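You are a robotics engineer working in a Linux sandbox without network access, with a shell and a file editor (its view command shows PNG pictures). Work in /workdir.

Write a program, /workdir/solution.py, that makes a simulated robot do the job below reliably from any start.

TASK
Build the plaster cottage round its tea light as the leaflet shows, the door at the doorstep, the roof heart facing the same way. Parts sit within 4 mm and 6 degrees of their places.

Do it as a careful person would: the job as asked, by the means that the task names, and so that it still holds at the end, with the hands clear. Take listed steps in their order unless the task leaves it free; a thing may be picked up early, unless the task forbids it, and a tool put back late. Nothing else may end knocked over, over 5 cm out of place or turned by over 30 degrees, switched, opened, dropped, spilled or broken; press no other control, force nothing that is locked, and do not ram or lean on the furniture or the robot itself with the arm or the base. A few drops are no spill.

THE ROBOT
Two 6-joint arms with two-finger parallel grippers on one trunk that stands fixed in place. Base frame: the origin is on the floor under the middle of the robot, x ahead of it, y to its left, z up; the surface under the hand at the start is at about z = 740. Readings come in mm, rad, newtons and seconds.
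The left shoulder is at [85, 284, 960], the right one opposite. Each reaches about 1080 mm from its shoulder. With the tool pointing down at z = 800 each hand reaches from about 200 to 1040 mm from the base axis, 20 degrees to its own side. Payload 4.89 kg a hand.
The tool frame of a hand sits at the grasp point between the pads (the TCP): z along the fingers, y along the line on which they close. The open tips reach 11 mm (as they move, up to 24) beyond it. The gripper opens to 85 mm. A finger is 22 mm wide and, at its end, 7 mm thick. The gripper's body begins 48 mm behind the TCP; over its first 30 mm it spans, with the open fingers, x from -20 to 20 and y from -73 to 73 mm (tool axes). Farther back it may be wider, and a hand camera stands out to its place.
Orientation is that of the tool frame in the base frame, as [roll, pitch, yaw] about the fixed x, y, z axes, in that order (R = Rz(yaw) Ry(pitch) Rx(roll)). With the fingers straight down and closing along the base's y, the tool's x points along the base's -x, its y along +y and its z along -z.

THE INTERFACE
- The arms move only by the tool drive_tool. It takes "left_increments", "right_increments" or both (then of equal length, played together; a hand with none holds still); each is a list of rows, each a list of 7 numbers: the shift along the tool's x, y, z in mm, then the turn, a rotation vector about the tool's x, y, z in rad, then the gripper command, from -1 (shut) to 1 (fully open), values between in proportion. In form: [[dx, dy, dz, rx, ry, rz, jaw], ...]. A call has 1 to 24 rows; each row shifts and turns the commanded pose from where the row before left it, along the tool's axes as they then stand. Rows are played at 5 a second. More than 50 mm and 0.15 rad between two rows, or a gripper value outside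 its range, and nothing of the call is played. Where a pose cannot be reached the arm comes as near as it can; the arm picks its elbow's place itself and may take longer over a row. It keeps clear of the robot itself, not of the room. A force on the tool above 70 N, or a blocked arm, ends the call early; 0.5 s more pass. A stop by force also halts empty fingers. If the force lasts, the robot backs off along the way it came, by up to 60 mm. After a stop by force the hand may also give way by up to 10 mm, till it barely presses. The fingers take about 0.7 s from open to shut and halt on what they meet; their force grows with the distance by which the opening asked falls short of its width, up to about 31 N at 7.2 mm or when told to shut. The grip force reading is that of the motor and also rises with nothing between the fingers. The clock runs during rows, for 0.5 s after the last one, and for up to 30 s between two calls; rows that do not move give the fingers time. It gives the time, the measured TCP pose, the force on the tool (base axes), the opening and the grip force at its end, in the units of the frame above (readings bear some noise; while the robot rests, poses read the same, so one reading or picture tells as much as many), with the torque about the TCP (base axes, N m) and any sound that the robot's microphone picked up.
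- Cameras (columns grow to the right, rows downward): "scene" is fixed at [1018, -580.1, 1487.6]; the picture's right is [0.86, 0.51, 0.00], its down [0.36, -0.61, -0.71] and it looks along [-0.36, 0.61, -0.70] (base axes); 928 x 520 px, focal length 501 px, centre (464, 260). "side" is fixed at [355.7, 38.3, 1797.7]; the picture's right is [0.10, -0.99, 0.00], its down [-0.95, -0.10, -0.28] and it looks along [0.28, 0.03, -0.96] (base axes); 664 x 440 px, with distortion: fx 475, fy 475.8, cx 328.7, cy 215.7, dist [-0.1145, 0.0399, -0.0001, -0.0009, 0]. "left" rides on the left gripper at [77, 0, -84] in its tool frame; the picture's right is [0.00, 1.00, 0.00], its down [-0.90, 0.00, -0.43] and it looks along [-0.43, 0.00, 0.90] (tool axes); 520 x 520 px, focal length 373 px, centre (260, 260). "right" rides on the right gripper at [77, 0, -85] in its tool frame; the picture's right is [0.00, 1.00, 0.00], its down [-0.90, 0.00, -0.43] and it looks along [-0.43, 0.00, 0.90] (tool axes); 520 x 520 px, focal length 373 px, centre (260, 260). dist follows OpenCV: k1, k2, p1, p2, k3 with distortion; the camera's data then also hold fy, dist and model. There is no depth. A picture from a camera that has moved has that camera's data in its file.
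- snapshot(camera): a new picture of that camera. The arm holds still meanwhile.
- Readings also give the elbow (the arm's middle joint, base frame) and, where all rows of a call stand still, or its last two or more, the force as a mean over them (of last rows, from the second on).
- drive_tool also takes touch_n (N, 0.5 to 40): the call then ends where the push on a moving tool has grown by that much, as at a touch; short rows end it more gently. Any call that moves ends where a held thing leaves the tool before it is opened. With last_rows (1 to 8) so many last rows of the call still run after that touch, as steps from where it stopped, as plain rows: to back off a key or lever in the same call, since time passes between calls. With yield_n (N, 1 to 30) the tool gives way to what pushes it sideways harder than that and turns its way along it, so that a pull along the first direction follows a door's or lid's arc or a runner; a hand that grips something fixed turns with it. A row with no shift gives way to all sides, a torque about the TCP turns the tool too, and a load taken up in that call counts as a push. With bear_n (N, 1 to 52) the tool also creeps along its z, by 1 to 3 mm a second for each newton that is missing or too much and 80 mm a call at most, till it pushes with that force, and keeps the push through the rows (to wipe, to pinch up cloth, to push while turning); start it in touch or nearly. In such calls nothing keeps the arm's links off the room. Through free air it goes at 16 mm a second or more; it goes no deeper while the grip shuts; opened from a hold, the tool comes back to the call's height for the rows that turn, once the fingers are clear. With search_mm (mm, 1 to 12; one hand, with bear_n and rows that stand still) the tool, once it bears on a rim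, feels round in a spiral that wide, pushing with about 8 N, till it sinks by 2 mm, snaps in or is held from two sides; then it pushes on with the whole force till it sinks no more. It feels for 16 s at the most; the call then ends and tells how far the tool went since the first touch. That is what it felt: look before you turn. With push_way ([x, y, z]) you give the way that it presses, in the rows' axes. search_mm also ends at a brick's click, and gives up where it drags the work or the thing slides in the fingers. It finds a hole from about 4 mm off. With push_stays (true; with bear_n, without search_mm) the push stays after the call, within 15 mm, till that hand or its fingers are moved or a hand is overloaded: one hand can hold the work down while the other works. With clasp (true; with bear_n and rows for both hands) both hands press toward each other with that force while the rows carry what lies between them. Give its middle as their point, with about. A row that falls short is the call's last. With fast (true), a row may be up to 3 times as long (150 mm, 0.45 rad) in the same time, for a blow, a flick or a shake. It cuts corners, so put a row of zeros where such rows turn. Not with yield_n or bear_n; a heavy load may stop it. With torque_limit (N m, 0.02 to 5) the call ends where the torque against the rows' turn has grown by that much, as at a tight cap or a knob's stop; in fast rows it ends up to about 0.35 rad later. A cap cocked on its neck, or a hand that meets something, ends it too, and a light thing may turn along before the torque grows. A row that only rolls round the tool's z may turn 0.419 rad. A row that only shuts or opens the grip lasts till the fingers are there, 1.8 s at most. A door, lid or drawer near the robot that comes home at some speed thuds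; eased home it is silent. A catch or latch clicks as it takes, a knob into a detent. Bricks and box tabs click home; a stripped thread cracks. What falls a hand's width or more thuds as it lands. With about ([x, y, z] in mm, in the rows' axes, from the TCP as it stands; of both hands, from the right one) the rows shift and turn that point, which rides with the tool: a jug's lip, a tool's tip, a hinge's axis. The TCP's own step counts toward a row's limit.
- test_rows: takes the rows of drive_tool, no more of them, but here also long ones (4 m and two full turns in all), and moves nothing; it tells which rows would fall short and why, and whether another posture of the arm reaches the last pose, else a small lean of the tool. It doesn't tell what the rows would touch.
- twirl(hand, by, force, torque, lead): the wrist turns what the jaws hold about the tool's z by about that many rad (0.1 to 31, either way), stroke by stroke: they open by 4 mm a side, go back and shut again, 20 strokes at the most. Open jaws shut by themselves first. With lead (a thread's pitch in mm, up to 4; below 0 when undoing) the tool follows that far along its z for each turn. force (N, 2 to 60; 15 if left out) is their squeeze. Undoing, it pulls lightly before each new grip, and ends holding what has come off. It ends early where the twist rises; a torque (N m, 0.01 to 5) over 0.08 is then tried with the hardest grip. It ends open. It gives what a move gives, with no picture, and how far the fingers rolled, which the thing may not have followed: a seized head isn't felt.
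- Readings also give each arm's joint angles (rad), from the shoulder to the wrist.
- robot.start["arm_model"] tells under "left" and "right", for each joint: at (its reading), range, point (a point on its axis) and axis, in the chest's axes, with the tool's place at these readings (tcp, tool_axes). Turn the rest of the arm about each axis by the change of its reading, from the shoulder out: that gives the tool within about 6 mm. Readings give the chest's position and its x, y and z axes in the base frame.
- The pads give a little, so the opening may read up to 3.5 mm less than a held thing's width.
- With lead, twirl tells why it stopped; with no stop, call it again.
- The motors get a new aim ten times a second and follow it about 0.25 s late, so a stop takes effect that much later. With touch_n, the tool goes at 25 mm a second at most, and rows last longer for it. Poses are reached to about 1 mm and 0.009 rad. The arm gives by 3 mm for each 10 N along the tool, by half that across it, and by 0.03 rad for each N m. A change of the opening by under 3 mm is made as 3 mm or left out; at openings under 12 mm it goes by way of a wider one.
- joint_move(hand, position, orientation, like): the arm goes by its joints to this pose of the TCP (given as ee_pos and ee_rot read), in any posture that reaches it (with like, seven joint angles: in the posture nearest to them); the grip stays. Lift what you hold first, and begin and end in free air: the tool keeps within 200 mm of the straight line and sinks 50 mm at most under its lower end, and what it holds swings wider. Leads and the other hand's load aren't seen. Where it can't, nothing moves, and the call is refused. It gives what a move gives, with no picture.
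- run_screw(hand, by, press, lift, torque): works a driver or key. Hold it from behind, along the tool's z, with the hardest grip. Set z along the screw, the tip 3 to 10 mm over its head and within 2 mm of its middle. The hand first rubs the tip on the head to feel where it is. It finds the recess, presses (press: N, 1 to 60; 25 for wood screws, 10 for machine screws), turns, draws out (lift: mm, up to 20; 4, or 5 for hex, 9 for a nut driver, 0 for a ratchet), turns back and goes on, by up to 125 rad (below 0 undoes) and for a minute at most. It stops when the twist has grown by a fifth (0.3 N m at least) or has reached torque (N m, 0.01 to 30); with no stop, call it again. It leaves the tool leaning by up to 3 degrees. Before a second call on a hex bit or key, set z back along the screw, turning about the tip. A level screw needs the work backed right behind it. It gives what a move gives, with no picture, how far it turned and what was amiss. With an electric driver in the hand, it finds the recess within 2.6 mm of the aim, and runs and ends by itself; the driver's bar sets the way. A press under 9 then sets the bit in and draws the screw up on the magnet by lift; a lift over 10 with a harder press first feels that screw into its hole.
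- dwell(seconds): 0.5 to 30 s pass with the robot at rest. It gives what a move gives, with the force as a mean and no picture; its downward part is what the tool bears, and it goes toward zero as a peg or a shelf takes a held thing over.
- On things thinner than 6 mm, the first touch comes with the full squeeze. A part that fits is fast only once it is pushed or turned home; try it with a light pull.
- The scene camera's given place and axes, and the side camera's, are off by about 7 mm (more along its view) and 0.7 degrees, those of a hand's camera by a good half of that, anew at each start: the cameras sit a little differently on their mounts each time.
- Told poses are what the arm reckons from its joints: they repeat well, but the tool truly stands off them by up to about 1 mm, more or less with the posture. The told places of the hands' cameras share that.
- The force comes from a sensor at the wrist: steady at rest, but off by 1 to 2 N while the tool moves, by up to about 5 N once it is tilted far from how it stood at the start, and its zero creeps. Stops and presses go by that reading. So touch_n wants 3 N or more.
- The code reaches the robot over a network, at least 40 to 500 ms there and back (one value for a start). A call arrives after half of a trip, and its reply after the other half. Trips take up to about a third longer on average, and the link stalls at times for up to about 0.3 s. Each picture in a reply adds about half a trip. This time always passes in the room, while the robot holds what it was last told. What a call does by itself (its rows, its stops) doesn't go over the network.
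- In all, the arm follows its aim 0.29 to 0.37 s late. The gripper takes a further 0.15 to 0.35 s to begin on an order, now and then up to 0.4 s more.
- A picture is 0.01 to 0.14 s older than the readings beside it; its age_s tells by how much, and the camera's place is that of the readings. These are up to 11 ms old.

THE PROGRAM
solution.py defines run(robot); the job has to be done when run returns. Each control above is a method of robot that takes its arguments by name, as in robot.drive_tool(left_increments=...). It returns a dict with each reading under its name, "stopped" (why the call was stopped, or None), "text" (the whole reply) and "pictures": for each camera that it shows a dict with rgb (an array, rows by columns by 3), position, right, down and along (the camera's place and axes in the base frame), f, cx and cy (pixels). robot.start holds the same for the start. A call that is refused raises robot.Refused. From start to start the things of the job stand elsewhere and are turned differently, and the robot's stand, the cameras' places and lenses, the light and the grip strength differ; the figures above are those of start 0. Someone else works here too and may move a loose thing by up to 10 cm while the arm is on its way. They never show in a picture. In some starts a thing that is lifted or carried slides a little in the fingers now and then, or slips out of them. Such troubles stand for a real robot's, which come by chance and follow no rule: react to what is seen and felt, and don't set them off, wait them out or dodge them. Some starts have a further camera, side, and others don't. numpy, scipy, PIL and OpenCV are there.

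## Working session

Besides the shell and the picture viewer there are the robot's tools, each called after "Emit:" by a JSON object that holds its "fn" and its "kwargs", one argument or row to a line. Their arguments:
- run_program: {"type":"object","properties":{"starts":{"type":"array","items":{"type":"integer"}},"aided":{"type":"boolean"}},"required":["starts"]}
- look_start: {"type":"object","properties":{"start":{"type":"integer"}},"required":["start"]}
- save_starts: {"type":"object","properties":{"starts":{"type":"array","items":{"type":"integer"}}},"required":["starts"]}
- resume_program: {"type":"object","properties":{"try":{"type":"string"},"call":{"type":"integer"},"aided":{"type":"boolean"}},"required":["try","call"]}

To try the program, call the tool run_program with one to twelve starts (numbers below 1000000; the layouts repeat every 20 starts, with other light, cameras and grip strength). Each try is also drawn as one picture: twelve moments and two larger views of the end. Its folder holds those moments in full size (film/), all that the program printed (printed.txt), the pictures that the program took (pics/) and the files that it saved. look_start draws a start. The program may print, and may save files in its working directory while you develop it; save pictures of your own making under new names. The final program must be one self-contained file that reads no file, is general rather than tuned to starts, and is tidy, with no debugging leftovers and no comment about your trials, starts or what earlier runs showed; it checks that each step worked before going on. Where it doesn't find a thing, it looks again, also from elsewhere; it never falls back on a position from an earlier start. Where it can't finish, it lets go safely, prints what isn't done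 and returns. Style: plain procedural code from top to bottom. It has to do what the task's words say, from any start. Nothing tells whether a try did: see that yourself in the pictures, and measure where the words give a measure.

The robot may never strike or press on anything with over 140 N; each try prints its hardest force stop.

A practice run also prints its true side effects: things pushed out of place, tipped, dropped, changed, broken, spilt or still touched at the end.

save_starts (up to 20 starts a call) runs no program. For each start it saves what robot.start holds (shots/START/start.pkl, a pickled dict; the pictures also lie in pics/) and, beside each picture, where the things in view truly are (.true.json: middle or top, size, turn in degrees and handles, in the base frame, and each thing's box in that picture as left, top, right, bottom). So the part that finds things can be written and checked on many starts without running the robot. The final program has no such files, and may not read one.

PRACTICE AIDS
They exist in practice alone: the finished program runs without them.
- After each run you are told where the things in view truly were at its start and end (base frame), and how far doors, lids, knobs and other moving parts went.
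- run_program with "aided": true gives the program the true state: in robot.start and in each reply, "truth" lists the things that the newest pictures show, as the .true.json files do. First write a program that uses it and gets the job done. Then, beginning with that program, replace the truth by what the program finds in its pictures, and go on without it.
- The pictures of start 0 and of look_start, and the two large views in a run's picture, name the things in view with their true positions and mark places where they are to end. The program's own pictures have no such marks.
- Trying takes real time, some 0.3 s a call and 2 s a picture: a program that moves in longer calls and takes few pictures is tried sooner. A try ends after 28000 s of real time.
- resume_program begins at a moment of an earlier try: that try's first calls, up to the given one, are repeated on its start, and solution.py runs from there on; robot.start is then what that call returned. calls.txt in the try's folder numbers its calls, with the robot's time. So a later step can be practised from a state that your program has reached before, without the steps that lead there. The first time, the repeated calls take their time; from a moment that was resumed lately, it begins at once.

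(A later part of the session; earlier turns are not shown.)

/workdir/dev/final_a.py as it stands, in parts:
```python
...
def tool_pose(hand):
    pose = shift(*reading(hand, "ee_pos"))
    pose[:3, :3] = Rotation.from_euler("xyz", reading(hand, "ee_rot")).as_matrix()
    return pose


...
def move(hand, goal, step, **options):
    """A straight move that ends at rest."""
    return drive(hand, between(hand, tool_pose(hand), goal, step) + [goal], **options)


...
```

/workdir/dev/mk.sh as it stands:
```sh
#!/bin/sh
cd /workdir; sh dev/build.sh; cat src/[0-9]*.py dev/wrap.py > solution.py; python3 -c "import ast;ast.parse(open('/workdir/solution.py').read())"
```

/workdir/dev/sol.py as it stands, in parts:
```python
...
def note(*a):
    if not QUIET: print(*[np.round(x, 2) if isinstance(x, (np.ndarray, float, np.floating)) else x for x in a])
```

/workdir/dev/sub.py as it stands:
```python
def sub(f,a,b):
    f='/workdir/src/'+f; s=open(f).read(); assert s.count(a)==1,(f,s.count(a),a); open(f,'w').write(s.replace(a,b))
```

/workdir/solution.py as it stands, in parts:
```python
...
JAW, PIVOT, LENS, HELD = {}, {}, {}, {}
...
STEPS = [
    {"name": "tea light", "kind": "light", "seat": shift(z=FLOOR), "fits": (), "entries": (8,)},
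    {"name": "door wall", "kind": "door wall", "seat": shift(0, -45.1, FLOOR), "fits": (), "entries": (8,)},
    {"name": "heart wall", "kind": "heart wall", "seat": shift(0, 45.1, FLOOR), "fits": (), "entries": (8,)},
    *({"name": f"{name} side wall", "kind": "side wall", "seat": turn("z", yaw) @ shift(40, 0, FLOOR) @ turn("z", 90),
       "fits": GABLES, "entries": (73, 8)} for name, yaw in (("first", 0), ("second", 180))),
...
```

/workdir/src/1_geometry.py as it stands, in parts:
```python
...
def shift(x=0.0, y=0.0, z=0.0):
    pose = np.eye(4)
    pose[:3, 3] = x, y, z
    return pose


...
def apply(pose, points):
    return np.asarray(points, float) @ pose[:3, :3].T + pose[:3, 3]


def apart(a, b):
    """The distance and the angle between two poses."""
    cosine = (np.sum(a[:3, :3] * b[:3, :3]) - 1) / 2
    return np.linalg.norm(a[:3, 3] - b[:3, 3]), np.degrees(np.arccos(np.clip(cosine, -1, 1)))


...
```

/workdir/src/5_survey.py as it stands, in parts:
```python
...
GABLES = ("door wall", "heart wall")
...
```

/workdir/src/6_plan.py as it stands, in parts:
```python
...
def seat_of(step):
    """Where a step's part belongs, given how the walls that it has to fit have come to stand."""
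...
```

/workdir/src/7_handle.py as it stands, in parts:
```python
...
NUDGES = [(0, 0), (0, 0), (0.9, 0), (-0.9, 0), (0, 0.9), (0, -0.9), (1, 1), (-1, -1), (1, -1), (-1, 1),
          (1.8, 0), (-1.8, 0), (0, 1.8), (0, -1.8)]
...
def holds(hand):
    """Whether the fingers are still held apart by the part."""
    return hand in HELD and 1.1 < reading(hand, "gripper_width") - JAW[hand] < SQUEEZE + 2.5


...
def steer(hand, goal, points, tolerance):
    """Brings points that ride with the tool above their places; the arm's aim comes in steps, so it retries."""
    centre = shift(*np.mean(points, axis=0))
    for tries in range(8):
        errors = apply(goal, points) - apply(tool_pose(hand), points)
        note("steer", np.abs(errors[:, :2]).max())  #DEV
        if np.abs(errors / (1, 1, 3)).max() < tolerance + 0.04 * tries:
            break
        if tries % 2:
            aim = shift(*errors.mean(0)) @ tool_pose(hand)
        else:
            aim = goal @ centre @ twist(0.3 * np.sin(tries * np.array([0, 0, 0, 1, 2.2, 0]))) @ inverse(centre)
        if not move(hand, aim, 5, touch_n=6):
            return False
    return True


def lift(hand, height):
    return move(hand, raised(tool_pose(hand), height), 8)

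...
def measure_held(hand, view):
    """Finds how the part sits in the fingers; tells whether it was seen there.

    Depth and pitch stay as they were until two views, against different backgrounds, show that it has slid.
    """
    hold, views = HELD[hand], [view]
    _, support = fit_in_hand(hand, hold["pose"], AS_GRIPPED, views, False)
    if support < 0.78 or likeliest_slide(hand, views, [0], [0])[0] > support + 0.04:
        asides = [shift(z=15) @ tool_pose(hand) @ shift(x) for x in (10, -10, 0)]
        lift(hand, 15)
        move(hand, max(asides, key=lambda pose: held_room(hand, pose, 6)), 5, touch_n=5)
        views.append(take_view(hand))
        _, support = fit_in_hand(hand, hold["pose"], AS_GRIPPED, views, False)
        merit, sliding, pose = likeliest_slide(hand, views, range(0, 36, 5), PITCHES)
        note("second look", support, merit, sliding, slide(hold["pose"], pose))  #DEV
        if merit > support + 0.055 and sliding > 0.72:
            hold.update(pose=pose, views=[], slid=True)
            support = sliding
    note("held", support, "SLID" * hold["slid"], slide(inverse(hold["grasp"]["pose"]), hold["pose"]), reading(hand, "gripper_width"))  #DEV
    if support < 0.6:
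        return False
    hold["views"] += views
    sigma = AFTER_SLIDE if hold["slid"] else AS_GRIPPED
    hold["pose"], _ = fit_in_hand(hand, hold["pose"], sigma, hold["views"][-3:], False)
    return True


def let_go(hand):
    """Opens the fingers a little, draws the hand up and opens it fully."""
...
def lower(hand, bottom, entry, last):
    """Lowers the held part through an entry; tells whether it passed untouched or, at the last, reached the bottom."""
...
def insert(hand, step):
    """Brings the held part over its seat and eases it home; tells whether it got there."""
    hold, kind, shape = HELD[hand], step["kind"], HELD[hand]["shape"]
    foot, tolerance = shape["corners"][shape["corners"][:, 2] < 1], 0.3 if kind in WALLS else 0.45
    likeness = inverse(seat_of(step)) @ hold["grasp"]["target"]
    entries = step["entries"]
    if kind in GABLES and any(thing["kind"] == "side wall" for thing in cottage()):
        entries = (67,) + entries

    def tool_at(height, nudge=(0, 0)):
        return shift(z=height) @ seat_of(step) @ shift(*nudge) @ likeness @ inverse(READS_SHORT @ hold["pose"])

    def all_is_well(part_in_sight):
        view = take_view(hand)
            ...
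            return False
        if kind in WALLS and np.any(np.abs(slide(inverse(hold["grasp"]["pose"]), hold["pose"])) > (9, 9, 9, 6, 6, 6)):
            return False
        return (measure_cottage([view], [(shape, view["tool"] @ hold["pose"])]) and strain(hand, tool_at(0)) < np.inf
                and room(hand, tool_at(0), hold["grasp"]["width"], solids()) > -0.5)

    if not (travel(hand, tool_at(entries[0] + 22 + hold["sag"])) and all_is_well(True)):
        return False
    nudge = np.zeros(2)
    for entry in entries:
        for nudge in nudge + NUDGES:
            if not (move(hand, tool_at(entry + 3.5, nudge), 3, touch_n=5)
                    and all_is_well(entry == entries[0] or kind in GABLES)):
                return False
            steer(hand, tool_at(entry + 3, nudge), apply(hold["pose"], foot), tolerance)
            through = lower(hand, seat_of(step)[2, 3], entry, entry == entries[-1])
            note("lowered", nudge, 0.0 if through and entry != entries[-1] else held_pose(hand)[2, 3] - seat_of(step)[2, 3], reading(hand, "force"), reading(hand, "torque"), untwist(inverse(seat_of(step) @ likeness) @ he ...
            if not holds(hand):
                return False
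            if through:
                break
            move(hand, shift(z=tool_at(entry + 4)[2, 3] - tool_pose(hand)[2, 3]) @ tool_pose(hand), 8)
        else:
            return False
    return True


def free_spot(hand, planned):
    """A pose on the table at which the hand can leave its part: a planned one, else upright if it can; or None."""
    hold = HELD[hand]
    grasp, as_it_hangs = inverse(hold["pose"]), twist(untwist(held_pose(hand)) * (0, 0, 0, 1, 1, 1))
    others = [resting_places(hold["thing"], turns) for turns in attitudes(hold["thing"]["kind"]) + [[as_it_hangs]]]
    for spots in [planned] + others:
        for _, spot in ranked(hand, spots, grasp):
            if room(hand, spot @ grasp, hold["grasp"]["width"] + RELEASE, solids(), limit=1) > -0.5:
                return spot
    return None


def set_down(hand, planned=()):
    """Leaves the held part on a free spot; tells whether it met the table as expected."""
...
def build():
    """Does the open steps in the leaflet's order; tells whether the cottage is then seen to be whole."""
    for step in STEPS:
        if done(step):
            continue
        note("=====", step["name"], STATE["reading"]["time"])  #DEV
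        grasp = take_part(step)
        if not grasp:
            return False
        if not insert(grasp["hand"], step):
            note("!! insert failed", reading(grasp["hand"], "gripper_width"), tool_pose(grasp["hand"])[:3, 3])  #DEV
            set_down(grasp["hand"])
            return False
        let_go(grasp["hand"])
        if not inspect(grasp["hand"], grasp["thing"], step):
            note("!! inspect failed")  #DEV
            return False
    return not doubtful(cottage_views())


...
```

View /workdir/dev/m.png

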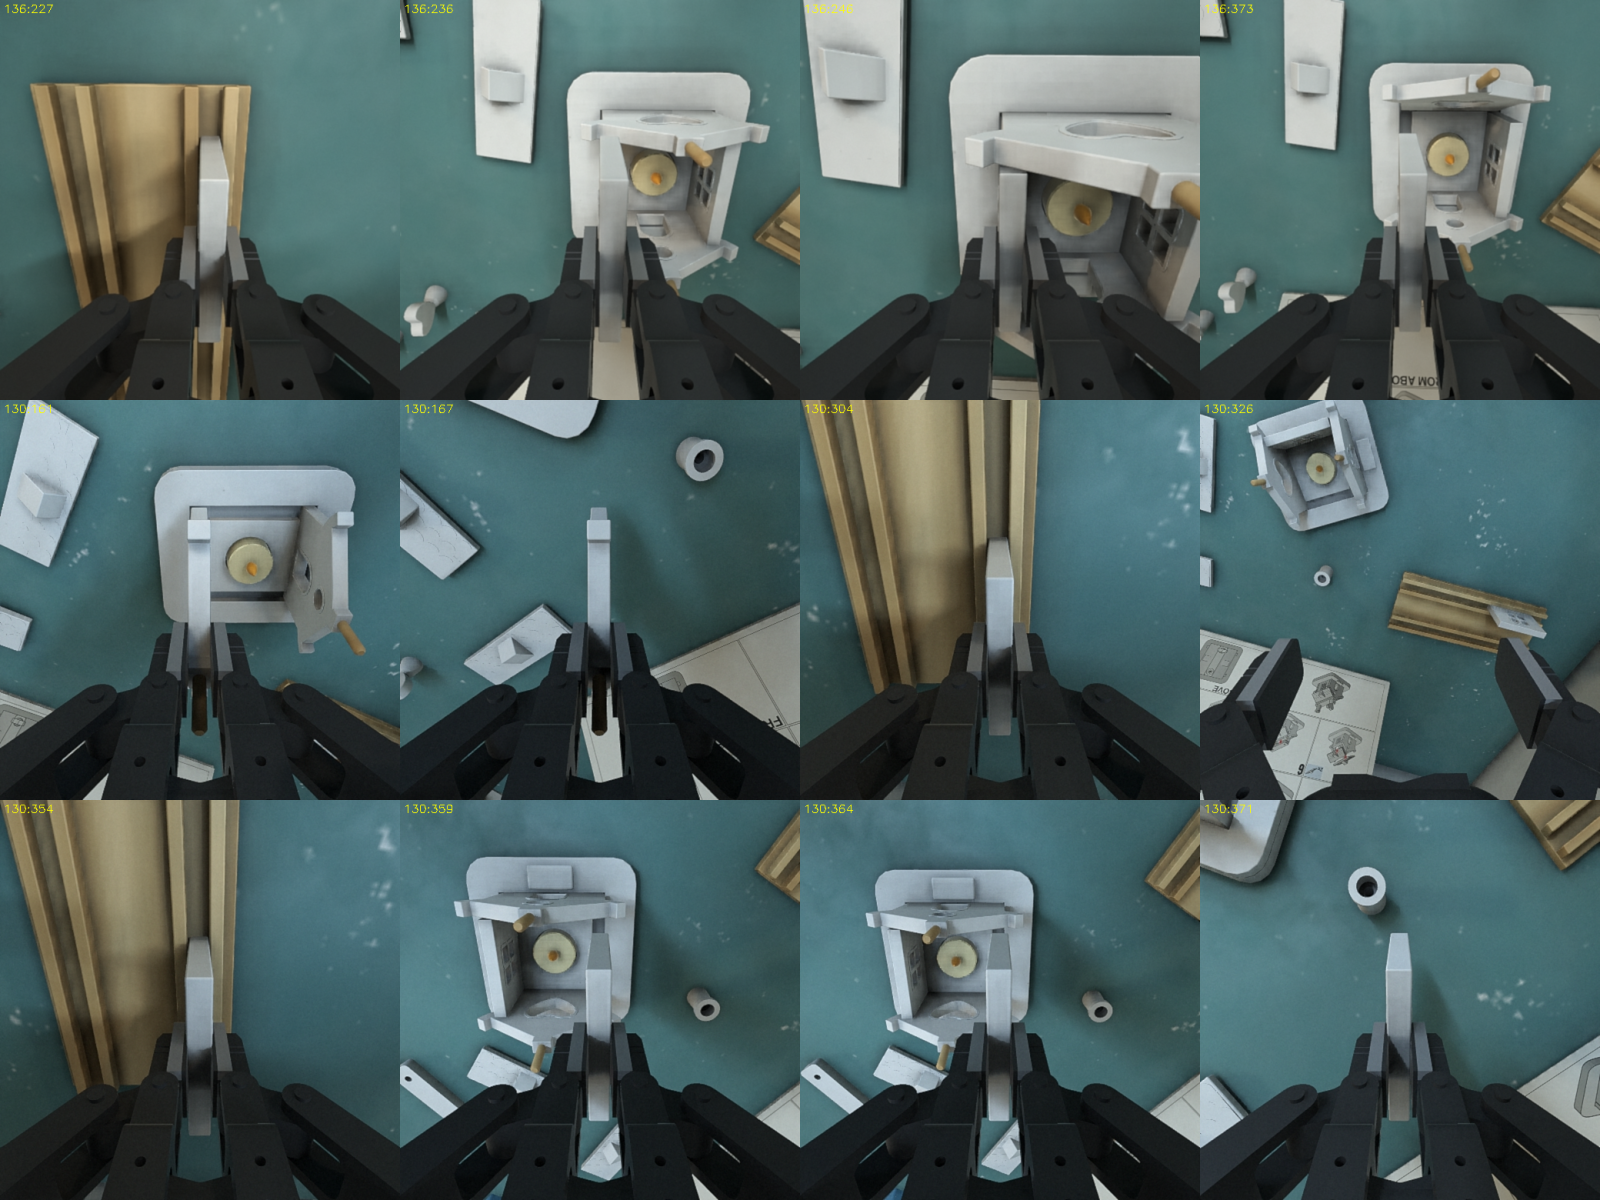

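```bash
cd /workdir/dev; python3 - <<'E'
import re
from sub import sub
s=open('../src/7_handle.py').read()
a=s.index('    nudge = np.zeros(2)\n'); b=s.index('def free_spot')
dev=[l for l in s[a:b].splitlines(True) if '#DEV' in l][0]
s=s[:a]+'''    stalls = [0] * len(entries)
    while max(stalls) < len(NUDGES):
        for stage, entry in enumerate(entries):
            nudge = np.sum([NUDGES[count] for count in stalls[:stage + 1]], axis=0)
            if not (move(hand, tool_at(entry + 3.5, nudge), 3, touch_n=5)
                    and all_is_well(stage == 0 or kind in GABLES)):
                return False
            steer(hand, tool_at(entry + 3, nudge), apply(hold["pose"], foot), tolerance)
            through = lower(hand, seat_of(step)[2, 3], entry, entry == entries[-1])
'''+dev+'''            if not holds(hand):
                return False
            if not through:
                break
        else:
            return True
        stalls[stage] += 1
        move(hand, shift(z=tool_at(entries[0] + 4)[2, 3] - tool_pose(hand)[2, 3]) @ tool_pose(hand), 8)
    return False


'''+s[b:]
open('../src/7_handle.py','w').write(s)
sub('7_handle.py','''    """Brings the held part over its seat and eases it home; tells whether it got there."""
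''','''    """Brings the held part over its seat and eases it home; tells whether it got there.

    A part that stalls is drawn out, measured again and tried a little to one side.
    """
''')
sub('7_handle.py','''            hold.update(pose=pose, views=[], slid=True)
''','''            print(f"The {hold['thing']['kind']} has slid by {apart(hold['pose'], pose)[0]:.0f} mm in the fingers.")
            hold.update(pose=pose, views=[], slid=True)
''')
sub('7_handle.py','''            return True
    let_go(hand)
    return False
''','''            return True
    print(f"The {thing['kind']} is not in the fingers; looking again.")
    let_go(hand)
    return False
''')
sub('7_handle.py','''            set_down(grasp["hand"])
            return False
''','''            print(f"The {step['name']} did not go home; setting it down and looking again.")
            set_down(grasp["hand"])
            return False
''')
sub('7_handle.py','''            note("!! inspect failed")  #DEV
''','''            note("!! inspect failed")  #DEV
            print(f"After the {step['name']}, not every part is seen in its seat; looking again.")
''')
E
sed -n '/^def insert/,/^def free_spot/p' ../src/7_handle.py | cut -c1-150; cd ..; sh dev/mk.sh
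```

```text
def insert(hand, step):
    """Brings the held part over its seat and eases it home; tells whether it got there.

    A part that stalls is drawn out, measured again and tried a little to one side.
    """
    hold, kind, shape = HELD[hand], step["kind"], HELD[hand]["shape"]
    foot, tolerance = shape["corners"][shape["corners"][:, 2] < 1], 0.3 if kind in WALLS else 0.45
    likeness = inverse(seat_of(step)) @ hold["grasp"]["target"]
    entries = step["entries"]
    if kind in GABLES and any(thing["kind"] == "side wall" for thing in cottage()):
        entries = (67,) + entries

    def tool_at(height, nudge=(0, 0)):
        return shift(z=height) @ seat_of(step) @ shift(*nudge) @ likeness @ inverse(READS_SHORT @ hold["pose"])

    def all_is_well(part_in_sight):
        view = take_view(hand)
        if not holds(hand) or part_in_sight and not measure_held(hand, view):
            return False
        if kind in WALLS and np.any(np.abs(slide(inverse(hold["grasp"]["pose"]), hold["pose"])) > (9, 9, 9, 6, 6, 6)):
            return False
        return (measure_cottage([view], [(shape, view["tool"] @ hold["pose"])]) and strain(hand, tool_at(0)) < np.inf
                and room(hand, tool_at(0), hold["grasp"]["width"], solids()) > -0.5)

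    if not (travel(hand, tool_at(entries[0] + 22 + hold["sag"])) and all_is_well(True)):
        return False
    stalls = [0] * len(entries)
    while max(stalls) < len(NUDGES):
        for stage, entry in enumerate(entries):
            nudge = np.sum([NUDGES[count] for count in stalls[:stage + 1]], axis=0)
            if not (move(hand, tool_at(entry + 3.5, nudge), 3, touch_n=5)
                    and all_is_well(stage == 0 or kind in GABLES)):
                return False
            steer(hand, tool_at(entry + 3, nudge), apply(hold["pose"], foot), tolerance)
            through = lower(hand, seat_of(step)[2, 3], entry, entry == entries[-1])
            note("lowered", nudge, 0.0 if through and entry != entries[-1] else held_pose(hand)[2, 3] - seat_of(step)[2, 3], reading(hand, "force"), r
            if not holds(hand):
                return False
            if not through:
                break
        else:
            return True
        stalls[stage] += 1
        move(hand, shift(z=tool_at(entries[0] + 4)[2, 3] - tool_pose(hand)[2, 3]) @ tool_pose(hand), 8)
    return False


def free_spot(hand, planned):
```

Emit:
{"fn": "run_program", "kwargs": {
  "starts": [128,136,121,125]
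}}

```text
start 128: the program ran to its end; ended at 823 s after 359 calls; force stops 0; side effects: none; picture: runs/034_start128/film.png
truly, at the start (base frame, mm): cottage base middle [626.0, 25.0, 752.0], turned 29.0 degrees; battery tea light middle [765.0, -44.0, 759.0], turned 14.0 degrees; cottage heart wall middle [625.0, 365.0, 810.0], turned -70.0 degrees; cottage door wall middle [670.0, 241.0, 810.0], turned -70.0 degrees; cottage side wall middle [559.0, 342.0, 780.0], turned -70.0 degrees; cottage side wall middle [604.0, 217.0, 780.0], turned -70.0 degrees; cottage roof slab middle [807.0, -153.0, 754.0], turned 97.0 degrees; cottage roof slab middle [638.0, -149.0, 754.0], turned 81.0 degrees; cottage ridge beam middle [657.0, -239.0, 746.0], turned -70.0 degrees; cottage chimney middle [897.0, -277.0, 756.0], turned -34.0 degrees; cottage roof heart middle [752.0, -264.0, 764.0], turned -100.0 degrees; wall rack middle [614.0, 291.0, 749.0], turned -70.0 degrees; pink mould half middle [619.0, -417.0, 750.0], turned -87.0 degrees; blue mould half middle [719.0, -417.0, 749.0], turned -87.0 degrees
truly, at the end (base frame, mm): cottage base middle [626.0, 25.0, 752.0], turned 29.0 degrees; battery tea light middle [626.0, 25.0, 771.0], turned 28.0 degrees; cottage heart wall middle [604.0, 64.0, 814.0], turned -151.0 degrees; cottage door wall middle [648.0, -15.0, 814.0], turned 29.0 degrees; cottage side wall middle [591.0, 5.0, 784.0], turned -61.0 degrees; cottage side wall middle [661.0, 44.0, 784.0], turned -61.0 degrees; cottage roof slab middle [597.0, 8.0, 838.0], turned -151.0 degrees; cottage roof slab middle [656.0, 41.0, 838.0], turned 29.0 degrees; cottage ridge beam middle [626.0, 25.0, 858.0], turned -151.0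 degrees; cottage chimney middle [605.0, 64.0, 880.0], turned -3.0 degrees; cottage roof heart middle [648.0, -14.0, 888.0], turned -151.0 degrees; pink mould half middle [619.0, -417.0, 750.0], turned -87.0 degrees; wall rack middle [614.0, 291.0, 749.0], turned -70.0 degrees
The heart has slid by 2 mm in the fingers.
The cottage is built.

start 136: the program ran to its end; ended at 1069 s after 457 calls; force stops 0; side effects: none; picture: runs/034_start136/film.png
truly, at the start (base frame, mm): cottage base middle [588.0, 46.0, 752.0], turned 94.0 degrees; battery tea light middle [670.0, -141.0, 759.0], turned -27.0 degrees; cottage heart wall middle [724.0, 352.0, 810.0], turned -115.0 degrees; cottage door wall middle [668.0, 233.0, 810.0], turned -115.0 degrees; cottage side wall middle [661.0, 382.0, 780.0], turned -115.0 degrees; cottage side wall middle [605.0, 262.0, 780.0], turned -115.0 degrees; cottage roof slab middle [529.0, -80.0, 754.0], turned -95.0 degrees; cottage roof slab middle [441.0, -179.0, 754.0], turned 92.0 degrees; cottage ridge beam middle [577.0, -309.0, 746.0], turned -81.0 degrees; cottage chimney middle [839.0, -242.0, 756.0], turned 85.0 degrees; cottage roof heart middle [764.0, -176.0, 764.0], turned 7.0 degrees; blue mould half middle [619.0, -417.0, 749.0], turned -87.0 degrees; pink mould half middle [519.0, -417.0, 750.0], turned -87.0 degrees; wall rack middle [664.0, 307.0, 749.0], turned -115.0 degrees; cottage leaflet middle [883.0, 78.0, 873.0], turned -90.0 degrees
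truly, at the end (base frame, mm): cottage base middle [588.0, 46.0, 752.0], turned 94.0 degrees; battery tea light middle [588.0, 46.0, 771.0], turned -7.0 degrees; cottage heart wall middle [544.0, 42.0, 814.0], turned 94.0 degrees; cottage door wall middle [634.0, 49.0, 814.0], turned 94.0 degrees; cottage side wall middle [586.0, 86.0, 784.0], turned -176.0 degrees; cottage side wall middle [591.0, 6.0, 784.0], turned -176.0 degrees; cottage roof slab middle [591.0, 12.0, 838.0], turned -86.0 degrees; cottage roof slab middle [586.0, 80.0, 838.0], turned 94.0 degrees; cottage ridge beam middle [588.0, 46.0, 858.0], turned -86.0 degrees; cottage chimney middle [543.0, 43.0, 880.0], turned 102.0 degrees; cottage roof heart middle [633.0, 49.0, 888.0], turned 95.0 degrees; pink mould half middle [519.0, -417.0, 750.0], turned -87.0 degrees; blue mould half middle [619.0, -417.0, 749.0], turned -87.0 degrees
The door wall has slid by 3 mm in the fingers.
The heart wall has slid by 3 mm in the fingers.
The second roof slab did not go home; setting it down and looking again.
The beam has slid by 1 mm in the fingers.
After the chimney, not every part is seen in its seat; looking again.
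The cottage is built.

start 121: the program ran to its end; ended at 984 s after 414 calls; force stops 0; side effects: none; picture: runs/034_start121/film.png
truly, at the start (base frame, mm): cottage base middle [706.0, 56.0, 752.0], turned -80.0 degrees; battery tea light middle [844.0, -92.0, 759.0], turned 114.0 degrees; cottage heart wall middle [715.0, 384.0, 810.0], turned -115.0 degrees; cottage door wall middle [659.0, 264.0, 810.0], turned -115.0 degrees; cottage side wall middle [652.0, 413.0, 780.0], turned -115.0 degrees; cottage side wall middle [596.0, 294.0, 780.0], turned -115.0 degrees; cottage roof slab middle [676.0, -71.0, 754.0], turned -92.0 degrees; cottage roof slab middle [528.0, -179.0, 754.0], turned 109.0 degrees; cottage ridge beam middle [692.0, -220.0, 746.0], turned -98.0 degrees; cottage chimney middle [556.0, 4.0, 756.0], turned 8.0 degrees; cottage roof heart middle [850.0, -174.0, 764.0], turned -95.0 degrees; pink mould half middle [619.0, -417.0, 750.0], turned -87.0 degrees; blue mould half middle [719.0, -417.0, 749.0], turned -87.0 degrees; wall rack middle [655.0, 339.0, 749.0], turned -115.0 degrees
truly, at the end (base frame, mm): cottage base middle [706.0, 56.0, 752.0], turned -80.0 degrees; battery tea light middle [706.0, 56.0, 771.0], turned 119.0 degrees; cottage heart wall middle [751.0, 64.0, 814.0], turned 100.0 degrees; cottage door wall middle [661.0, 48.0, 814.0], turned 100.0 degrees; cottage side wall middle [699.0, 95.0, 784.0], turned -170.0 degrees; cottage side wall middle [714.0, 16.0, 784.0], turned -170.0 degrees; cottage roof slab middle [711.0, 22.0, 838.0], turned -80.0 degrees; cottage roof slab middle [700.0, 89.0, 838.0], turned 100.0 degrees; cottage ridge beam middle [706.0, 55.0, 858.0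], turned -80.0 degrees; cottage chimney middle [751.0, 64.0, 880.0], turned 18.0 degrees; cottage roof heart middle [662.0, 48.0, 888.0], turned -80.0 degrees; pink mould half middle [619.0, -417.0, 750.0], turned -87.0 degrees
The light is not in the fingers; looking again.
The side wall has slid by 0 mm in the fingers.
The side wall has slid by 0 mm in the fingers.
The cottage is built.

start 125: the program ran to its end; ended at 967 s after 378 calls; force stops 0; side effects: none; picture: runs/034_start125/film.png
truly, at the start (base frame, mm): cottage base middle [719.0, 97.0, 752.0], turned -90.0 degrees; battery tea light middle [865.0, 120.0, 759.0], turned -168.0 degrees; cottage heart wall middle [695.0, 396.0, 810.0], turned -83.0 degrees; cottage door wall middle [712.0, 266.0, 810.0], turned -83.0 degrees; cottage side wall middle [626.0, 387.0, 780.0], turned -83.0 degrees; cottage side wall middle [643.0, 257.0, 780.0], turned -83.0 degrees; cottage roof slab middle [806.0, -36.0, 754.0], turned -101.0 degrees; cottage roof slab middle [605.0, -125.0, 754.0], turned -95.0 degrees; cottage ridge beam middle [730.0, -161.0, 746.0], turned 21.0 degrees; cottage chimney middle [717.0, -257.0, 756.0], turned 80.0 degrees; cottage roof heart middle [869.0, -112.0, 764.0], turned 158.0 degrees; wall rack middle [669.0, 327.0, 749.0], turned -83.0 degrees; pink mould half middle [669.0, -367.0, 750.0], turned -87.0 degrees; blue mould half middle [769.0, -367.0, 749.0], turned -87.0 degrees
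truly, at the end (base frame, mm): cottage base middle [719.0, 98.0, 752.0], turned -90.0 degrees; battery tea light middle [719.0, 97.0, 771.0], turned -168.0 degrees; cottage heart wall middle [765.0, 98.0, 814.0], turned 90.0 degrees; cottage door wall middle [674.0, 98.0, 814.0], turned -90.0 degrees; cottage side wall middle [720.0, 138.0, 784.0], turned 180.0 degrees; cottage side wall middle [720.0, 58.0, 784.0], turned 0.0 degrees; cottage roof slab middle [720.0, 132.0, 838.0], turned 90.0 degrees; cottage roof slab middle [719.0, 64.0, 838.0], turned -90.0 degrees; cottage ridge beam middle [719.0, 98.0, 858.0], turned 90.0 degrees; cottage chimney middle [764.0, 98.0, 880.0], turned 109.0 degrees; cottage roof heart middle [674.0, 98.0, 888.0], turned -90.0 degrees
The side wall has slid by 5 mm in the fingers.
The side wall has slid by 6 mm in the fingers.
The slab has slid by 4 mm in the fingers.
The cottage is built.
```

```bash
cd /workdir; python3 dev/st.py 034 600; grep -v "^steer" runs/034_start136/log.txt | awk '/===== chimney/{c++} c>=1' | cut -c1-170 | grep -v "  view" | head -60; grep -v "^steer\|  view" runs/034_start136/log.txt | awk '/===== second roof/{c++} c==1' | cut -c1-170 | head -14
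```

```text
121  survey ds0.3/0.82|tl: survey ds0.77/0.3|tl:.|dw:.|hw:.|fsw:2S[-0,-1,1]..|ssw:2S[-1,-1,0]..|frs:.|srs:.|rb:2.|rh:.|c:. t=984.4
125  survey ds0.86/0.3|tl:.|dw:.|hw:.|fsw:2S[-0,5,0]..|ssw:2S[-0,6,0]..|frs:.|srs:2S[-1,2,-6].|rb:.|rh:.|c:. t=967.1
128  survey ds0.78/0.3|tl:.|dw:.|hw:.|fsw:2..|ssw:..|frs:.|srs:.|rb:.|rh:2S[1,2,-0].|c:. t=823.4
136  survey ds0.74/0.32|tl:.|dw:2S[-0,1,1].|hw:2S[-0,2,3].|fsw:..|ssw:..|frs:.|srs:DROP!insert failed 18.9 [56! downF survey ds0.82/0.24|srs:.|rb:2S[-1,0,-1]2S[-0,0,-1].|rh:.|c:22.!doubt beam 0.73 0.82!!inspect failed! survey ds0.84/0.16 t=1068.5
===== chimney 868.2
pick chimney right 0.86 [-0.36  0.39  0.    0.    0.   -0.02] 0.71
gripped 22.7 20.4 [-0.1 -0.8  0. ] [  -0.      0.     43.44   -0.     -0.   -180.  ]
second look 0.69 0.7 0.7 [-0.05 -0.2  -0.32  0.02  0.25 -0.01]
held 0.69  [-0.1  -0.    0.86 -0.    0.11 -0.  ] 21.1
cottage 0.75 [ 0.18 -0.33 -0.28  0.    0.    0.03] 740.71
second look 0.73 0.74 0.74 [ 0.24  0.03  0.36 -0.01 -0.25 -0.  ]
held 0.73  [-0.39 -0.22  0.86  0.05  0.11  0.  ] 21.1
cottage 0.78 [-0.1   0.42 -0.03  0.    0.    0.09] 740.68
stopped right stopped in row 10 (right hand): the force on the tool changed by as much as was asked; the commanded pose now lies on the row's line, as far along as the to
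lowered [0 0] -0.27 [ 0.  -0.4  0.1] [ 0.01  0.01 -0.01] [-1.14  0.03 -0.27  0.5   0.06  0.19]
cottage 0.75 [-0.16 -0.    0.38  0.    0.   -0.12] 741.05
inspect chimney 0.81 [ 0.49 -0.23  0.    0.    0.    0.28]
built door wall 0.92 0.92 [ 0.21 -0.85 -0.22 -0.72 -0.28  0.14]
built heart wall 0.82 0.83 [ 0.08 -1.09 -0.09 -0.93  0.05  0.23]
built slab 0.82 0.82 [ 0.09 -0.08  0.59  0.16  0.2  -0.02]
built beam 0.73 0.82 [-1.1  -0.1  -0.46 -0.33  3.87  0.18]
!! doubt beam 0.73 0.82
built heart 0.77 0.77 [ 0.21 -0.15 -0.26 -0.37 -0.32  0.3 ]
built chimney 0.81 0.82 [ 0.15 -0.13 -0.05 -0.24 -0.3   0.5 ]
built slab 0.8 0.78 [-0.49  0.23  0.95 -0.29  0.11 -0.16]
!! inspect failed
cottage 0.8 [ 0.27 -0.09  0.17  0.    0.    0.09] 741.22
stock [('base', 588.0, 47.0, 0.46), ('leaflet', 884.0, -622.0, 0.79), ('leaflet', 884.0, 78.0, 0.77), ('rack', 664.0, 307.0, 0.94), ('mould', 520.0, -417.0, 0.84), ('moul
missing []
cottage 0.82 [-0.24  0.22 -0.37  0.    0.    0.04] 740.85
doorstep 0.84 0.16
built side wall 0.85 0.88 [ 0.16  0.04  1.03  1.24 -0.61  0.58]
built door wall 0.87 0.88 [-0.05 -0.71  0.04 -0.61 -0.08  0.23]
built side wall 0.93 0.93 [ 0.01  0.15 -0.44  0.77 -0.1   0.46]
built heart wall 0.86 0.86 [ 0.02 -0.48  0.08 -0.33  0.02  0.22]
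built slab 0.87 0.87 [ 0.16 -0.05  0.58  0.01  0.24  0.01]
built beam 0.8 0.8 [-0.02 -0.   -0.25 -0.04 -0.21 -0.01]
built heart 0.82 0.82 [ 0.05 -0.05 -0.13 -0.14 -0.14  0.19]
built chimney 0.8 0.8 [ 0.06  0.29 -0.12  0.33 -0.12  1.22]
built slab 0.88 0.88 [-0.1   0.03  0.57  0.12  0.23  0.08]
built side wall 0.95 0.96 [-0.08  0.59 -0.58  1.6  -0.42  0.24]
built door wall 0.9 0.9 [-0.24 -0.27 -0.55 -0.31  0.01  0.09]
built heart wall 0.89 0.89 [ 0.   -0.39 -0.29 -0.51 -0.14  0.14]
built slab 0.89 0.89 [ 0.24  0.16 -0.01  0.02 -0.07  0.04]
built beam 0.84 0.84 [-0.07  0.03 -0.26 -0.02 -0.33  0.02]
built heart 0.86 0.86 [-0.13 -0.05 -0.42 -0.22 -0.08  0.47]
built chimney 0.83 0.83 [-0.04  0.46 -0.28  0.17 -0.08  0.9 ]
built slab 0.91 0.91 [ 0.32 -0.1   0.29 -0.04  0.27 -0.1 ]
end 1068.5
===== second roof slab 561.0
pick slab right 0.88 [-0.49  0.3   0.    0.    0.   -0.23] 2.15
gripped 22.1 20.4 [ 0.  -0.3  1.1] [   2.      0.     37.95   14.12   -0.   -179.45]
stopped right stopped in row 7 (right hand): the held thing left the tool; the commanded pose is now the measured one [567.2 -33.5 877. ] [ 0.8 -0.3 -1.1]
way stopped right [591.86  -2.21 897.63]
!! insert failed 18.9 [567.2 -33.5 877. ]
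set down False False [ 0.8 -0.3 -1.1]
cottage 0.82 [-0.17 -0.22  0.49  0.    0.    0.17] 741.02
stock [('base', 588.0, 46.0, 0.46), ('leaflet', 883.0, -622.0, 0.79), ('leaflet', 883.0, 78.0, 0.77), ('rack', 664.0, 307.0, 0.9), ('beam', 577.0, -309.0, 0.88), ('heart'
missing []
cottage 0.82 [-0.15  0.3  -0.36  0.    0.   -0.01] 740.66
doorstep 0.82 0.24
built side wall 0.87 0.87 [-0.08 -0.09 -0.53 -0.06  0.12 -0.03]
built door wall 0.87 0.87 [ 0.06 -0.05 -0.15 -0.06 -0.11  0.03]
```

```bash
cd /workdir; grep -v "^steer" runs/034_start121/log.txt | awk '/===== tea/{c++} c==1' | cut -c1-330 | grep -v "  view" | head -6;  grep "^stock" runs/034_start121/log.txt | grep -o "('light'[^)]*)"; cd dev; python3 - <<'E'
from sub import sub
sub('7_handle.py','''            print(f"The {hold['thing']['kind']} has slid by {apart(hold['pose'], pose)[0]:.0f} mm in the fingers.")
''','''            if apart(hold["pose"], pose)[0] > 2:
                print(f"The {hold['thing']['kind']} has slid in the fingers.")
''')
sub('7_handle.py','''            print(f"The {step['name']} did not go home; setting it down and looking again.")
''','''            trouble = "did not go home" if holds(grasp["hand"]) else "has slipped from the fingers"
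            print(f"The {step['name']} {trouble}; looking again.")
''')
E
cd ..; sh dev/mk.sh; cat >> solution.py <<'E'


_lower = lower
DONE = []
def lower(hand, bottom, entry, last):
    r = _lower(hand, bottom, entry, last)
    hold = HELD[hand]
    if not last and r and not any(h is hold for h in DONE):
        DONE.append(hold)
        hold["pose"] = (shift(z=-6.5) if len(DONE) == 1 else shift(y=1.5)) @ hold["pose"]
        note("!! falsified")
    return r
del STEPS[5:]
E
```

```text
===== tea light 164.9
pick light right 0.92 [ 0.14  0.03  0.    0.    0.   -0.03] 0.69
gripped 35.2 0.0 [0.4 0.1 1.3] [-0.    0.   32.51  0.   -0.    0.  ]
cottage 0.95 [-0.21 -0.17  0.    0.    0.   -0.04] 740.18
stock [('base', 706.0, 56.0, 0.46), ('leaflet', 927.0, 175.0, 0.85), ('leaflet', 983.0, -623.0, 0.81), ('rack', 655.0, 339.0, 0.75), ('side wall', 595.0, 294.0, 0.96), ('heart wall', 715.0, 383.0, 0.94), ('side wall', 652.0, 413.0, 0.94), ('door wall', 659.0, 264.0, 0.93), ('heart', 850.0, -174.0, 0.95), ('light', 777.0, -163.0,
missing []
('light', 844.0, -92.0, 0.94)
('light', 777.0, -163.0, 0.94)
```

Emit:
{"fn": "run_program", "kwargs": {
  "starts": [128,136,123],
  "aided": true
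}}

```text
start 128: the program ran to its end; ended at 744 s after 328 calls; force stops 0; side effects: none; picture: runs/035_start128/film.png
truly, at the start (base frame, mm): cottage base middle [626.0, 25.0, 752.0], turned 29.0 degrees; battery tea light middle [765.0, -44.0, 759.0], turned 14.0 degrees; cottage heart wall middle [625.0, 365.0, 810.0], turned -70.0 degrees; cottage door wall middle [670.0, 241.0, 810.0], turned -70.0 degrees; cottage side wall middle [559.0, 342.0, 780.0], turned -70.0 degrees; cottage side wall middle [604.0, 217.0, 780.0], turned -70.0 degrees; cottage roof slab middle [807.0, -153.0, 754.0], turned 97.0 degrees; cottage roof slab middle [638.0, -149.0, 754.0], turned 81.0 degrees; cottage ridge beam middle [657.0, -239.0, 746.0], turned -70.0 degrees; cottage chimney middle [897.0, -277.0, 756.0], turned -34.0 degrees; cottage roof heart middle [752.0, -264.0, 764.0], turned -100.0 degrees; wall rack middle [614.0, 291.0, 749.0], turned -70.0 degrees; pink mould half middle [619.0, -417.0, 750.0], turned -87.0 degrees; blue mould half middle [719.0, -417.0, 749.0], turned -87.0 degrees
truly, at the end (base frame, mm): cottage base middle [626.0, 25.0, 752.0], turned 29.0 degrees; battery tea light middle [626.0, 25.0, 771.0], turned 29.0 degrees; cottage heart wall middle [603.0, 64.0, 814.0], turned -151.0 degrees; cottage door wall middle [649.0, -14.0, 814.0], turned 29.0 degrees; cottage side wall middle [590.0, 5.0, 784.0], turned -61.0 degrees; cottage side wall middle [661.0, 44.0, 784.0], turned -61.0 degrees; cottage roof slab middle [807.0, -153.0, 754.0], turned 97.0 degrees; cottage roof slab middle [638.0, -149.0, 754.0], turned 81.0 degrees; cottage ridge beam middle [657.0, -239.0, 746.0], turned -70.0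 degrees; cottage chimney middle [897.0, -277.0, 756.0], turned -34.0 degrees; cottage roof heart middle [752.0, -264.0, 764.0], turned -100.0 degrees; pink mould half middle [619.0, -417.0, 750.0], turned -87.0 degrees; wall rack middle [614.0, 291.0, 749.0], turned -70.0 degrees
The door wall has slid in the fingers.
The side wall has slid in the fingers.
The first side wall did not go home; looking again.
The side wall has slid in the fingers.
The side wall has slid in the fingers.
The cottage is built.

start 136: the program ran to its end; ended at 757 s after 324 calls; force stops 0; side effects: none; picture: runs/035_start136/film.png
truly, at the start (base frame, mm): cottage base middle [588.0, 46.0, 752.0], turned 94.0 degrees; battery tea light middle [670.0, -141.0, 759.0], turned -27.0 degrees; cottage heart wall middle [724.0, 352.0, 810.0], turned -115.0 degrees; cottage door wall middle [668.0, 233.0, 810.0], turned -115.0 degrees; cottage side wall middle [661.0, 382.0, 780.0], turned -115.0 degrees; cottage side wall middle [605.0, 262.0, 780.0], turned -115.0 degrees; cottage roof slab middle [529.0, -80.0, 754.0], turned -95.0 degrees; cottage roof slab middle [441.0, -179.0, 754.0], turned 92.0 degrees; cottage ridge beam middle [577.0, -309.0, 746.0], turned -81.0 degrees; cottage chimney middle [839.0, -242.0, 756.0], turned 85.0 degrees; cottage roof heart middle [764.0, -176.0, 764.0], turned 7.0 degrees; blue mould half middle [619.0, -417.0, 749.0], turned -87.0 degrees; pink mould half middle [519.0, -417.0, 750.0], turned -87.0 degrees; wall rack middle [664.0, 307.0, 749.0], turned -115.0 degrees; cottage leaflet middle [883.0, 78.0, 873.0], turned -90.0 degrees
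truly, at the end (base frame, mm): cottage base middle [588.0, 46.0, 752.0], turned 94.0 degrees; battery tea light middle [588.0, 46.0, 771.0], turned -6.0 degrees; cottage heart wall middle [543.0, 42.0, 814.0], turned 94.0 degrees; cottage door wall middle [633.0, 49.0, 814.0], turned 94.0 degrees; cottage side wall middle [586.0, 86.0, 784.0], turned -175.0 degrees; cottage side wall middle [592.0, 6.0, 784.0], turned -176.0 degrees; cottage roof slab middle [529.0, -80.0, 754.0], turned -95.0 degrees; cottage roof slab middle [441.0, -179.0, 754.0], turned 92.0 degrees; cottage ridge beam middle [577.0, -309.0, 746.0], turned -81.0 degrees; cottage chimney middle [839.0, -242.0, 756.0], turned 85.0 degrees; cottage roof heart middle [764.0, -176.0, 764.0], turned 7.0 degrees; pink mould half middle [519.0, -417.0, 750.0], turned -87.0 degrees; blue mould half middle [619.0, -417.0, 749.0], turned -87.0 degrees
The heart wall has slipped from the fingers; looking again.
The heart wall has slid in the fingers.
The side wall has slid in the fingers.
The cottage is built.

start 123: the program ran to its end; ended at 566 s after 247 calls; force stops 0; side effects: none; picture: runs/035_start123/film.png
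truly, at the start (base frame, mm): cottage base middle [659.0, 43.0, 752.0], turned -86.0 degrees; battery tea light middle [797.0, 47.0, 759.0], turned -176.0 degrees; cottage heart wall middle [675.0, 390.0, 810.0], turned -106.0 degrees; cottage door wall middle [639.0, 263.0, 810.0], turned -106.0 degrees; cottage side wall middle [607.0, 408.0, 780.0], turned -106.0 degrees; cottage side wall middle [572.0, 281.0, 780.0], turned -106.0 degrees; cottage roof slab middle [596.0, -81.0, 754.0], turned -96.0 degrees; cottage roof slab middle [665.0, -212.0, 754.0], turned 96.0 degrees; cottage ridge beam middle [789.0, -138.0, 746.0], turned -29.0 degrees; cottage chimney middle [487.0, -244.0, 756.0], turned 111.0 degrees; cottage roof heart middle [799.0, -294.0, 764.0], turned -36.0 degrees; wall rack middle [623.0, 336.0, 749.0], turned -106.0 degrees; pink mould half middle [619.0, -417.0, 750.0], turned -87.0 degrees; blue mould half middle [719.0, -417.0, 749.0], turned -87.0 degrees
truly, at the end (base frame, mm): cottage base middle [659.0, 43.0, 752.0], turned -86.0 degrees; battery tea light middle [659.0, 43.0, 771.0], turned 173.0 degrees; cottage heart wall middle [704.0, 47.0, 814.0], turned 94.0 degrees; cottage door wall middle [614.0, 40.0, 814.0], turned 93.0 degrees; cottage side wall middle [657.0, 84.0, 784.0], turned -176.0 degrees; cottage side wall middle [662.0, 4.0, 784.0], turned -177.0 degrees; cottage roof slab middle [596.0, -81.0, 754.0], turned -96.0 degrees; cottage roof slab middle [665.0, -212.0, 754.0], turned 96.0 degrees; cottage ridge beam middle [789.0, -138.0, 746.0], turned -29.0 degrees; cottage chimney middle [487.0, -244.0, 756.0], turned 111.0 degrees; cottage roof heart middle [799.0, -294.0, 764.0], turned -36.0 degrees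; pink mould half middle [619.0, -417.0, 750.0], turned -87.0 degrees; wall rack middle [623.0, 336.0, 749.0], turned -106.0 degrees
The side wall has slid in the fingers.
The cottage is built.
```

```bash
cd /workdir; python3 dev/st.py 035 600;  grep -v "^steer\|^built\|  view" runs/035_start128/log.txt | awk '/===== first side/{c++} c==1' | cut -c1-150 | head -24; echo;  grep -v "^steer\|^built\|  view" runs/035_start136/log.txt | awk '/===== heart/{c++} c==1' | cut -c1-200 | head -8
```

```text
123  survey ds0.79/0.15|tl:.|dw:.|hw:.|fsw:!falsified!.(6)2S[0,-0,0]..|ssw:!falsified!.(8).. t=565.9
128  survey ds0.76/0.33|tl:.|dw:2S[1,4,2].|hw:.|fsw:2S[0,4,-0]!falsified!.!insert failed 9.9 [662!2S[0,4,-1] downT survey ds0.83/0.14|fsw:2S[-0,3,-0]!falsified!.(7)S[-0,3,-0]..|ssw:!falsified!.(7).. t=744.0
136  survey ds0.76/0.31|tl:.|dw:.|hw:DROP!insert failed 8.3 [619! downF survey miss['heart wall']ds0.81/0.27 found|hw:2S[-0,2,2].|fsw:22!falsified!.(6)2S[-0,0,-0]..|ssw:22!falsified!.(7)2S[-0,1,1].. t=756.8
===== first side wall 357.4
pick side wall left 1.0 [-0.17  0.35  0.    0.    0.   -0.06] 0.47
gripped 9.9 17.5 [0.3 0.3 0.5] [  -0.      0.     66.75   -0.     -0.   -180.  ]
second look 0.6 0.91 0.92 [ 0.26  0.09  4.25  0.02 -0.55 -0.02]
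held 0.92 SLID [ 0.25  0.09  3.7   0.02 -0.44 -0.02] 9.9
cottage 0.93 [ 0.05 -0.02 -0.06  0.    0.    0.05] 740.85
held 0.8 SLID [ 0.19  0.12  3.79  0.03 -0.46 -0.04] 9.9
cottage 0.92 [ 0.07 -0.32 -0.06  0.    0.    0.07] 740.79
!! falsified
lowered [0 0] 0.0 [ 0.7  0.6 -0.6] [-0.08  0.08  0.01] [-0.62 -0.25 67.   -0.15  0.12  0.05]
stopped left stopped in row 20 (left hand): the force on the tool changed by as much as was asked; the commanded pose now lies on the row's line, as f
!! insert failed 9.9 [662.4  44.4 830.6]
second look 0.58 0.94 0.94 [-0.1  -0.    6.52  0.01 -0.12  0.  ]
held 0.94 SLID [ 0.09  0.11  3.89  0.06 -0.59 -0.  ] 9.9
held 0.99 SLID [ 0.07  0.13  3.98  0.08 -0.59 -0.01] 9.9
stopped left stopped in row 11 (left hand): the force on the tool changed by as much as was asked; the commanded pose now lies on the row's line, as f
set down True [-0.01 -0.69  0.49  0.02 -0.06 -0.06] [0.6 0.2 0.2]
cottage 0.91 [-0.25  0.17 -0.42  0.    0.   -0.03] 740.36
stock [('base', 627.0, 24.0, 0.51), ('leaflet', 986.0, 77.0, 0.83), ('leaflet', 986.0, -624.0, 0.76), ('rack', 615.0, 291.0, 0.9), ('side wall', 560.0
missing []
cottage 0.91 [ 0.04  0.19  0.41  0.    0.   -0.06] 740.77
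doorstep 0.83 0.14

===== heart wall 290.9
pick heart wall left 0.98 [-0.46  0.25  0.    0.    0.    0.07] 1.04
gripped 9.9 25.4 [0.2 0.7 0.9] [  11.68    0.     85.62  -14.12    0.   -179.45]
stopped left stopped in row 14 (left hand): the held thing left the tool; the commanded pose is now the measured one [619.8 180.5 916. ] [0.5 0.1 0. ]
way stopped left [541.98  54.15 898.7 ]
!! insert failed 8.3 [619.8 180.5 916. ]
set down False False [0.5 0.1 0. ]
cottage 0.89 [ 0.08 -0.11  0.7   0.    0.   -0.07] 740.84
```

```bash
cd /workdir/dev; python3 mkfinal.py; cd ..; md5sum solution.py; cp solution.py dev/final_b.py; grep -n "print(" solution.py; grep -n -i "truth\|pickle\|DEV\|note(" solution.py; sed -n '/^# -* the job/,$p' solution.py
```

```text
unused run
1549 lines; long: []
blank runs 0
31db570fa863442391093ace897b14a6  solution.py
528:            print("A move was refused:", refusal)
642:def footprint(kind, pose):
659:        cells |= stamp((footprint(thing["kind"], thing["pose"]) - GRID_CORNER) / CELL, GRID_SIZE)
665:    reach = np.linalg.norm(footprint(kind, np.eye(4)), axis=1).max()
670:        inside = stamp(footprint(kind, turn("z", yaw)) / CELL + half, (2 * half + 1,) * 2)
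1340:                print(f"The {hold['thing']['kind']} has slid in the fingers.")
1386:    print(f"The {thing['kind']} is not in the fingers; looking again.")
1524:            print(f"The {step['name']} {trouble}; looking again.")
1529:            print(f"After the {step['name']}, not every part is seen in its seat; looking again.")
1541:            print("The cottage is built.")
1546:            print("Not done:", left or "the last look at the cottage")
# ---------------------------------------------------------------- the job

def inspect(hand, thing, step):
    """Looks from three sides whether a part that was let go sits in its seat and has left the others in theirs."""
    shape, views = SHAPES[thing["kind"]], [take_view(hand)] + views_of(hand, middle_of(thing), 2, 150, 15)
    if not measure_cottage(views, [(shape, thing["pose"])]):
        return False
    seat = seat_of(step)
    pose, support = fit(shape, seat, (1.5, 1.5, 0, 0, 0, 2), views, solids(thing), seat @ shift(*shape["middle"]))
    thing.update(step=step, pose=pose if support > 0.6 and in_place(pose, step) else seat)
    return not doubtful(views)


def take_part(step):
    """Takes a part for a step; gives the grip, or None.

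    If no grip leads to the seat, the part, or one that is in its way, is first set down elsewhere.
    """
    things = [thing for thing in THINGS if thing["kind"] == step["kind"] and "step" not in thing]
    for _ in range(5):
        grasp = plan_placing(step, things)
        if grasp:
            return grasp if pick(grasp) else None
        grasp = next(filter(None, map(plan_rescue, things + neighbours(things))), None)
        if not (grasp and pick(grasp) and set_down(grasp["hand"], [grasp["target"]])):
            break
    return None


def build():
    """Does the open steps in the leaflet's order; tells whether the cottage is then seen to be whole."""
    for step in STEPS:
        if done(step):
            continue
        grasp = take_part(step)
        if not grasp:
            return False
        if not insert(grasp["hand"], step):
            trouble = "did not go home" if holds(grasp["hand"]) else "has slipped from the fingers"
            print(f"The {step['name']} {trouble}; looking again.")
            set_down(grasp["hand"])
            return False
        let_go(grasp["hand"])
        if not inspect(grasp["hand"], grasp["thing"], step):
            print(f"After the {step['name']}, not every part is seen in its seat; looking again.")
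            return False
    return not doubtful(cottage_views())


def run(robot):
    wake(robot)
    calibrated, setbacks = False, collections.Counter()
    for variant in itertools.count():
        views = overview(variant)
        calibrated = calibrated or calibrate_cameras(views)
        if calibrated and take_stock(views) and build():
            print("The cottage is built.")
            break
        left = ", ".join(step["name"] for step in STEPS if not done(step))
        setbacks[left] += 1
        if setbacks[left] > SETBACKS:
            print("Not done:", left or "the last look at the cottage")
            break
    for hand in HANDS:
        travel(hand, PARKED[hand])
```

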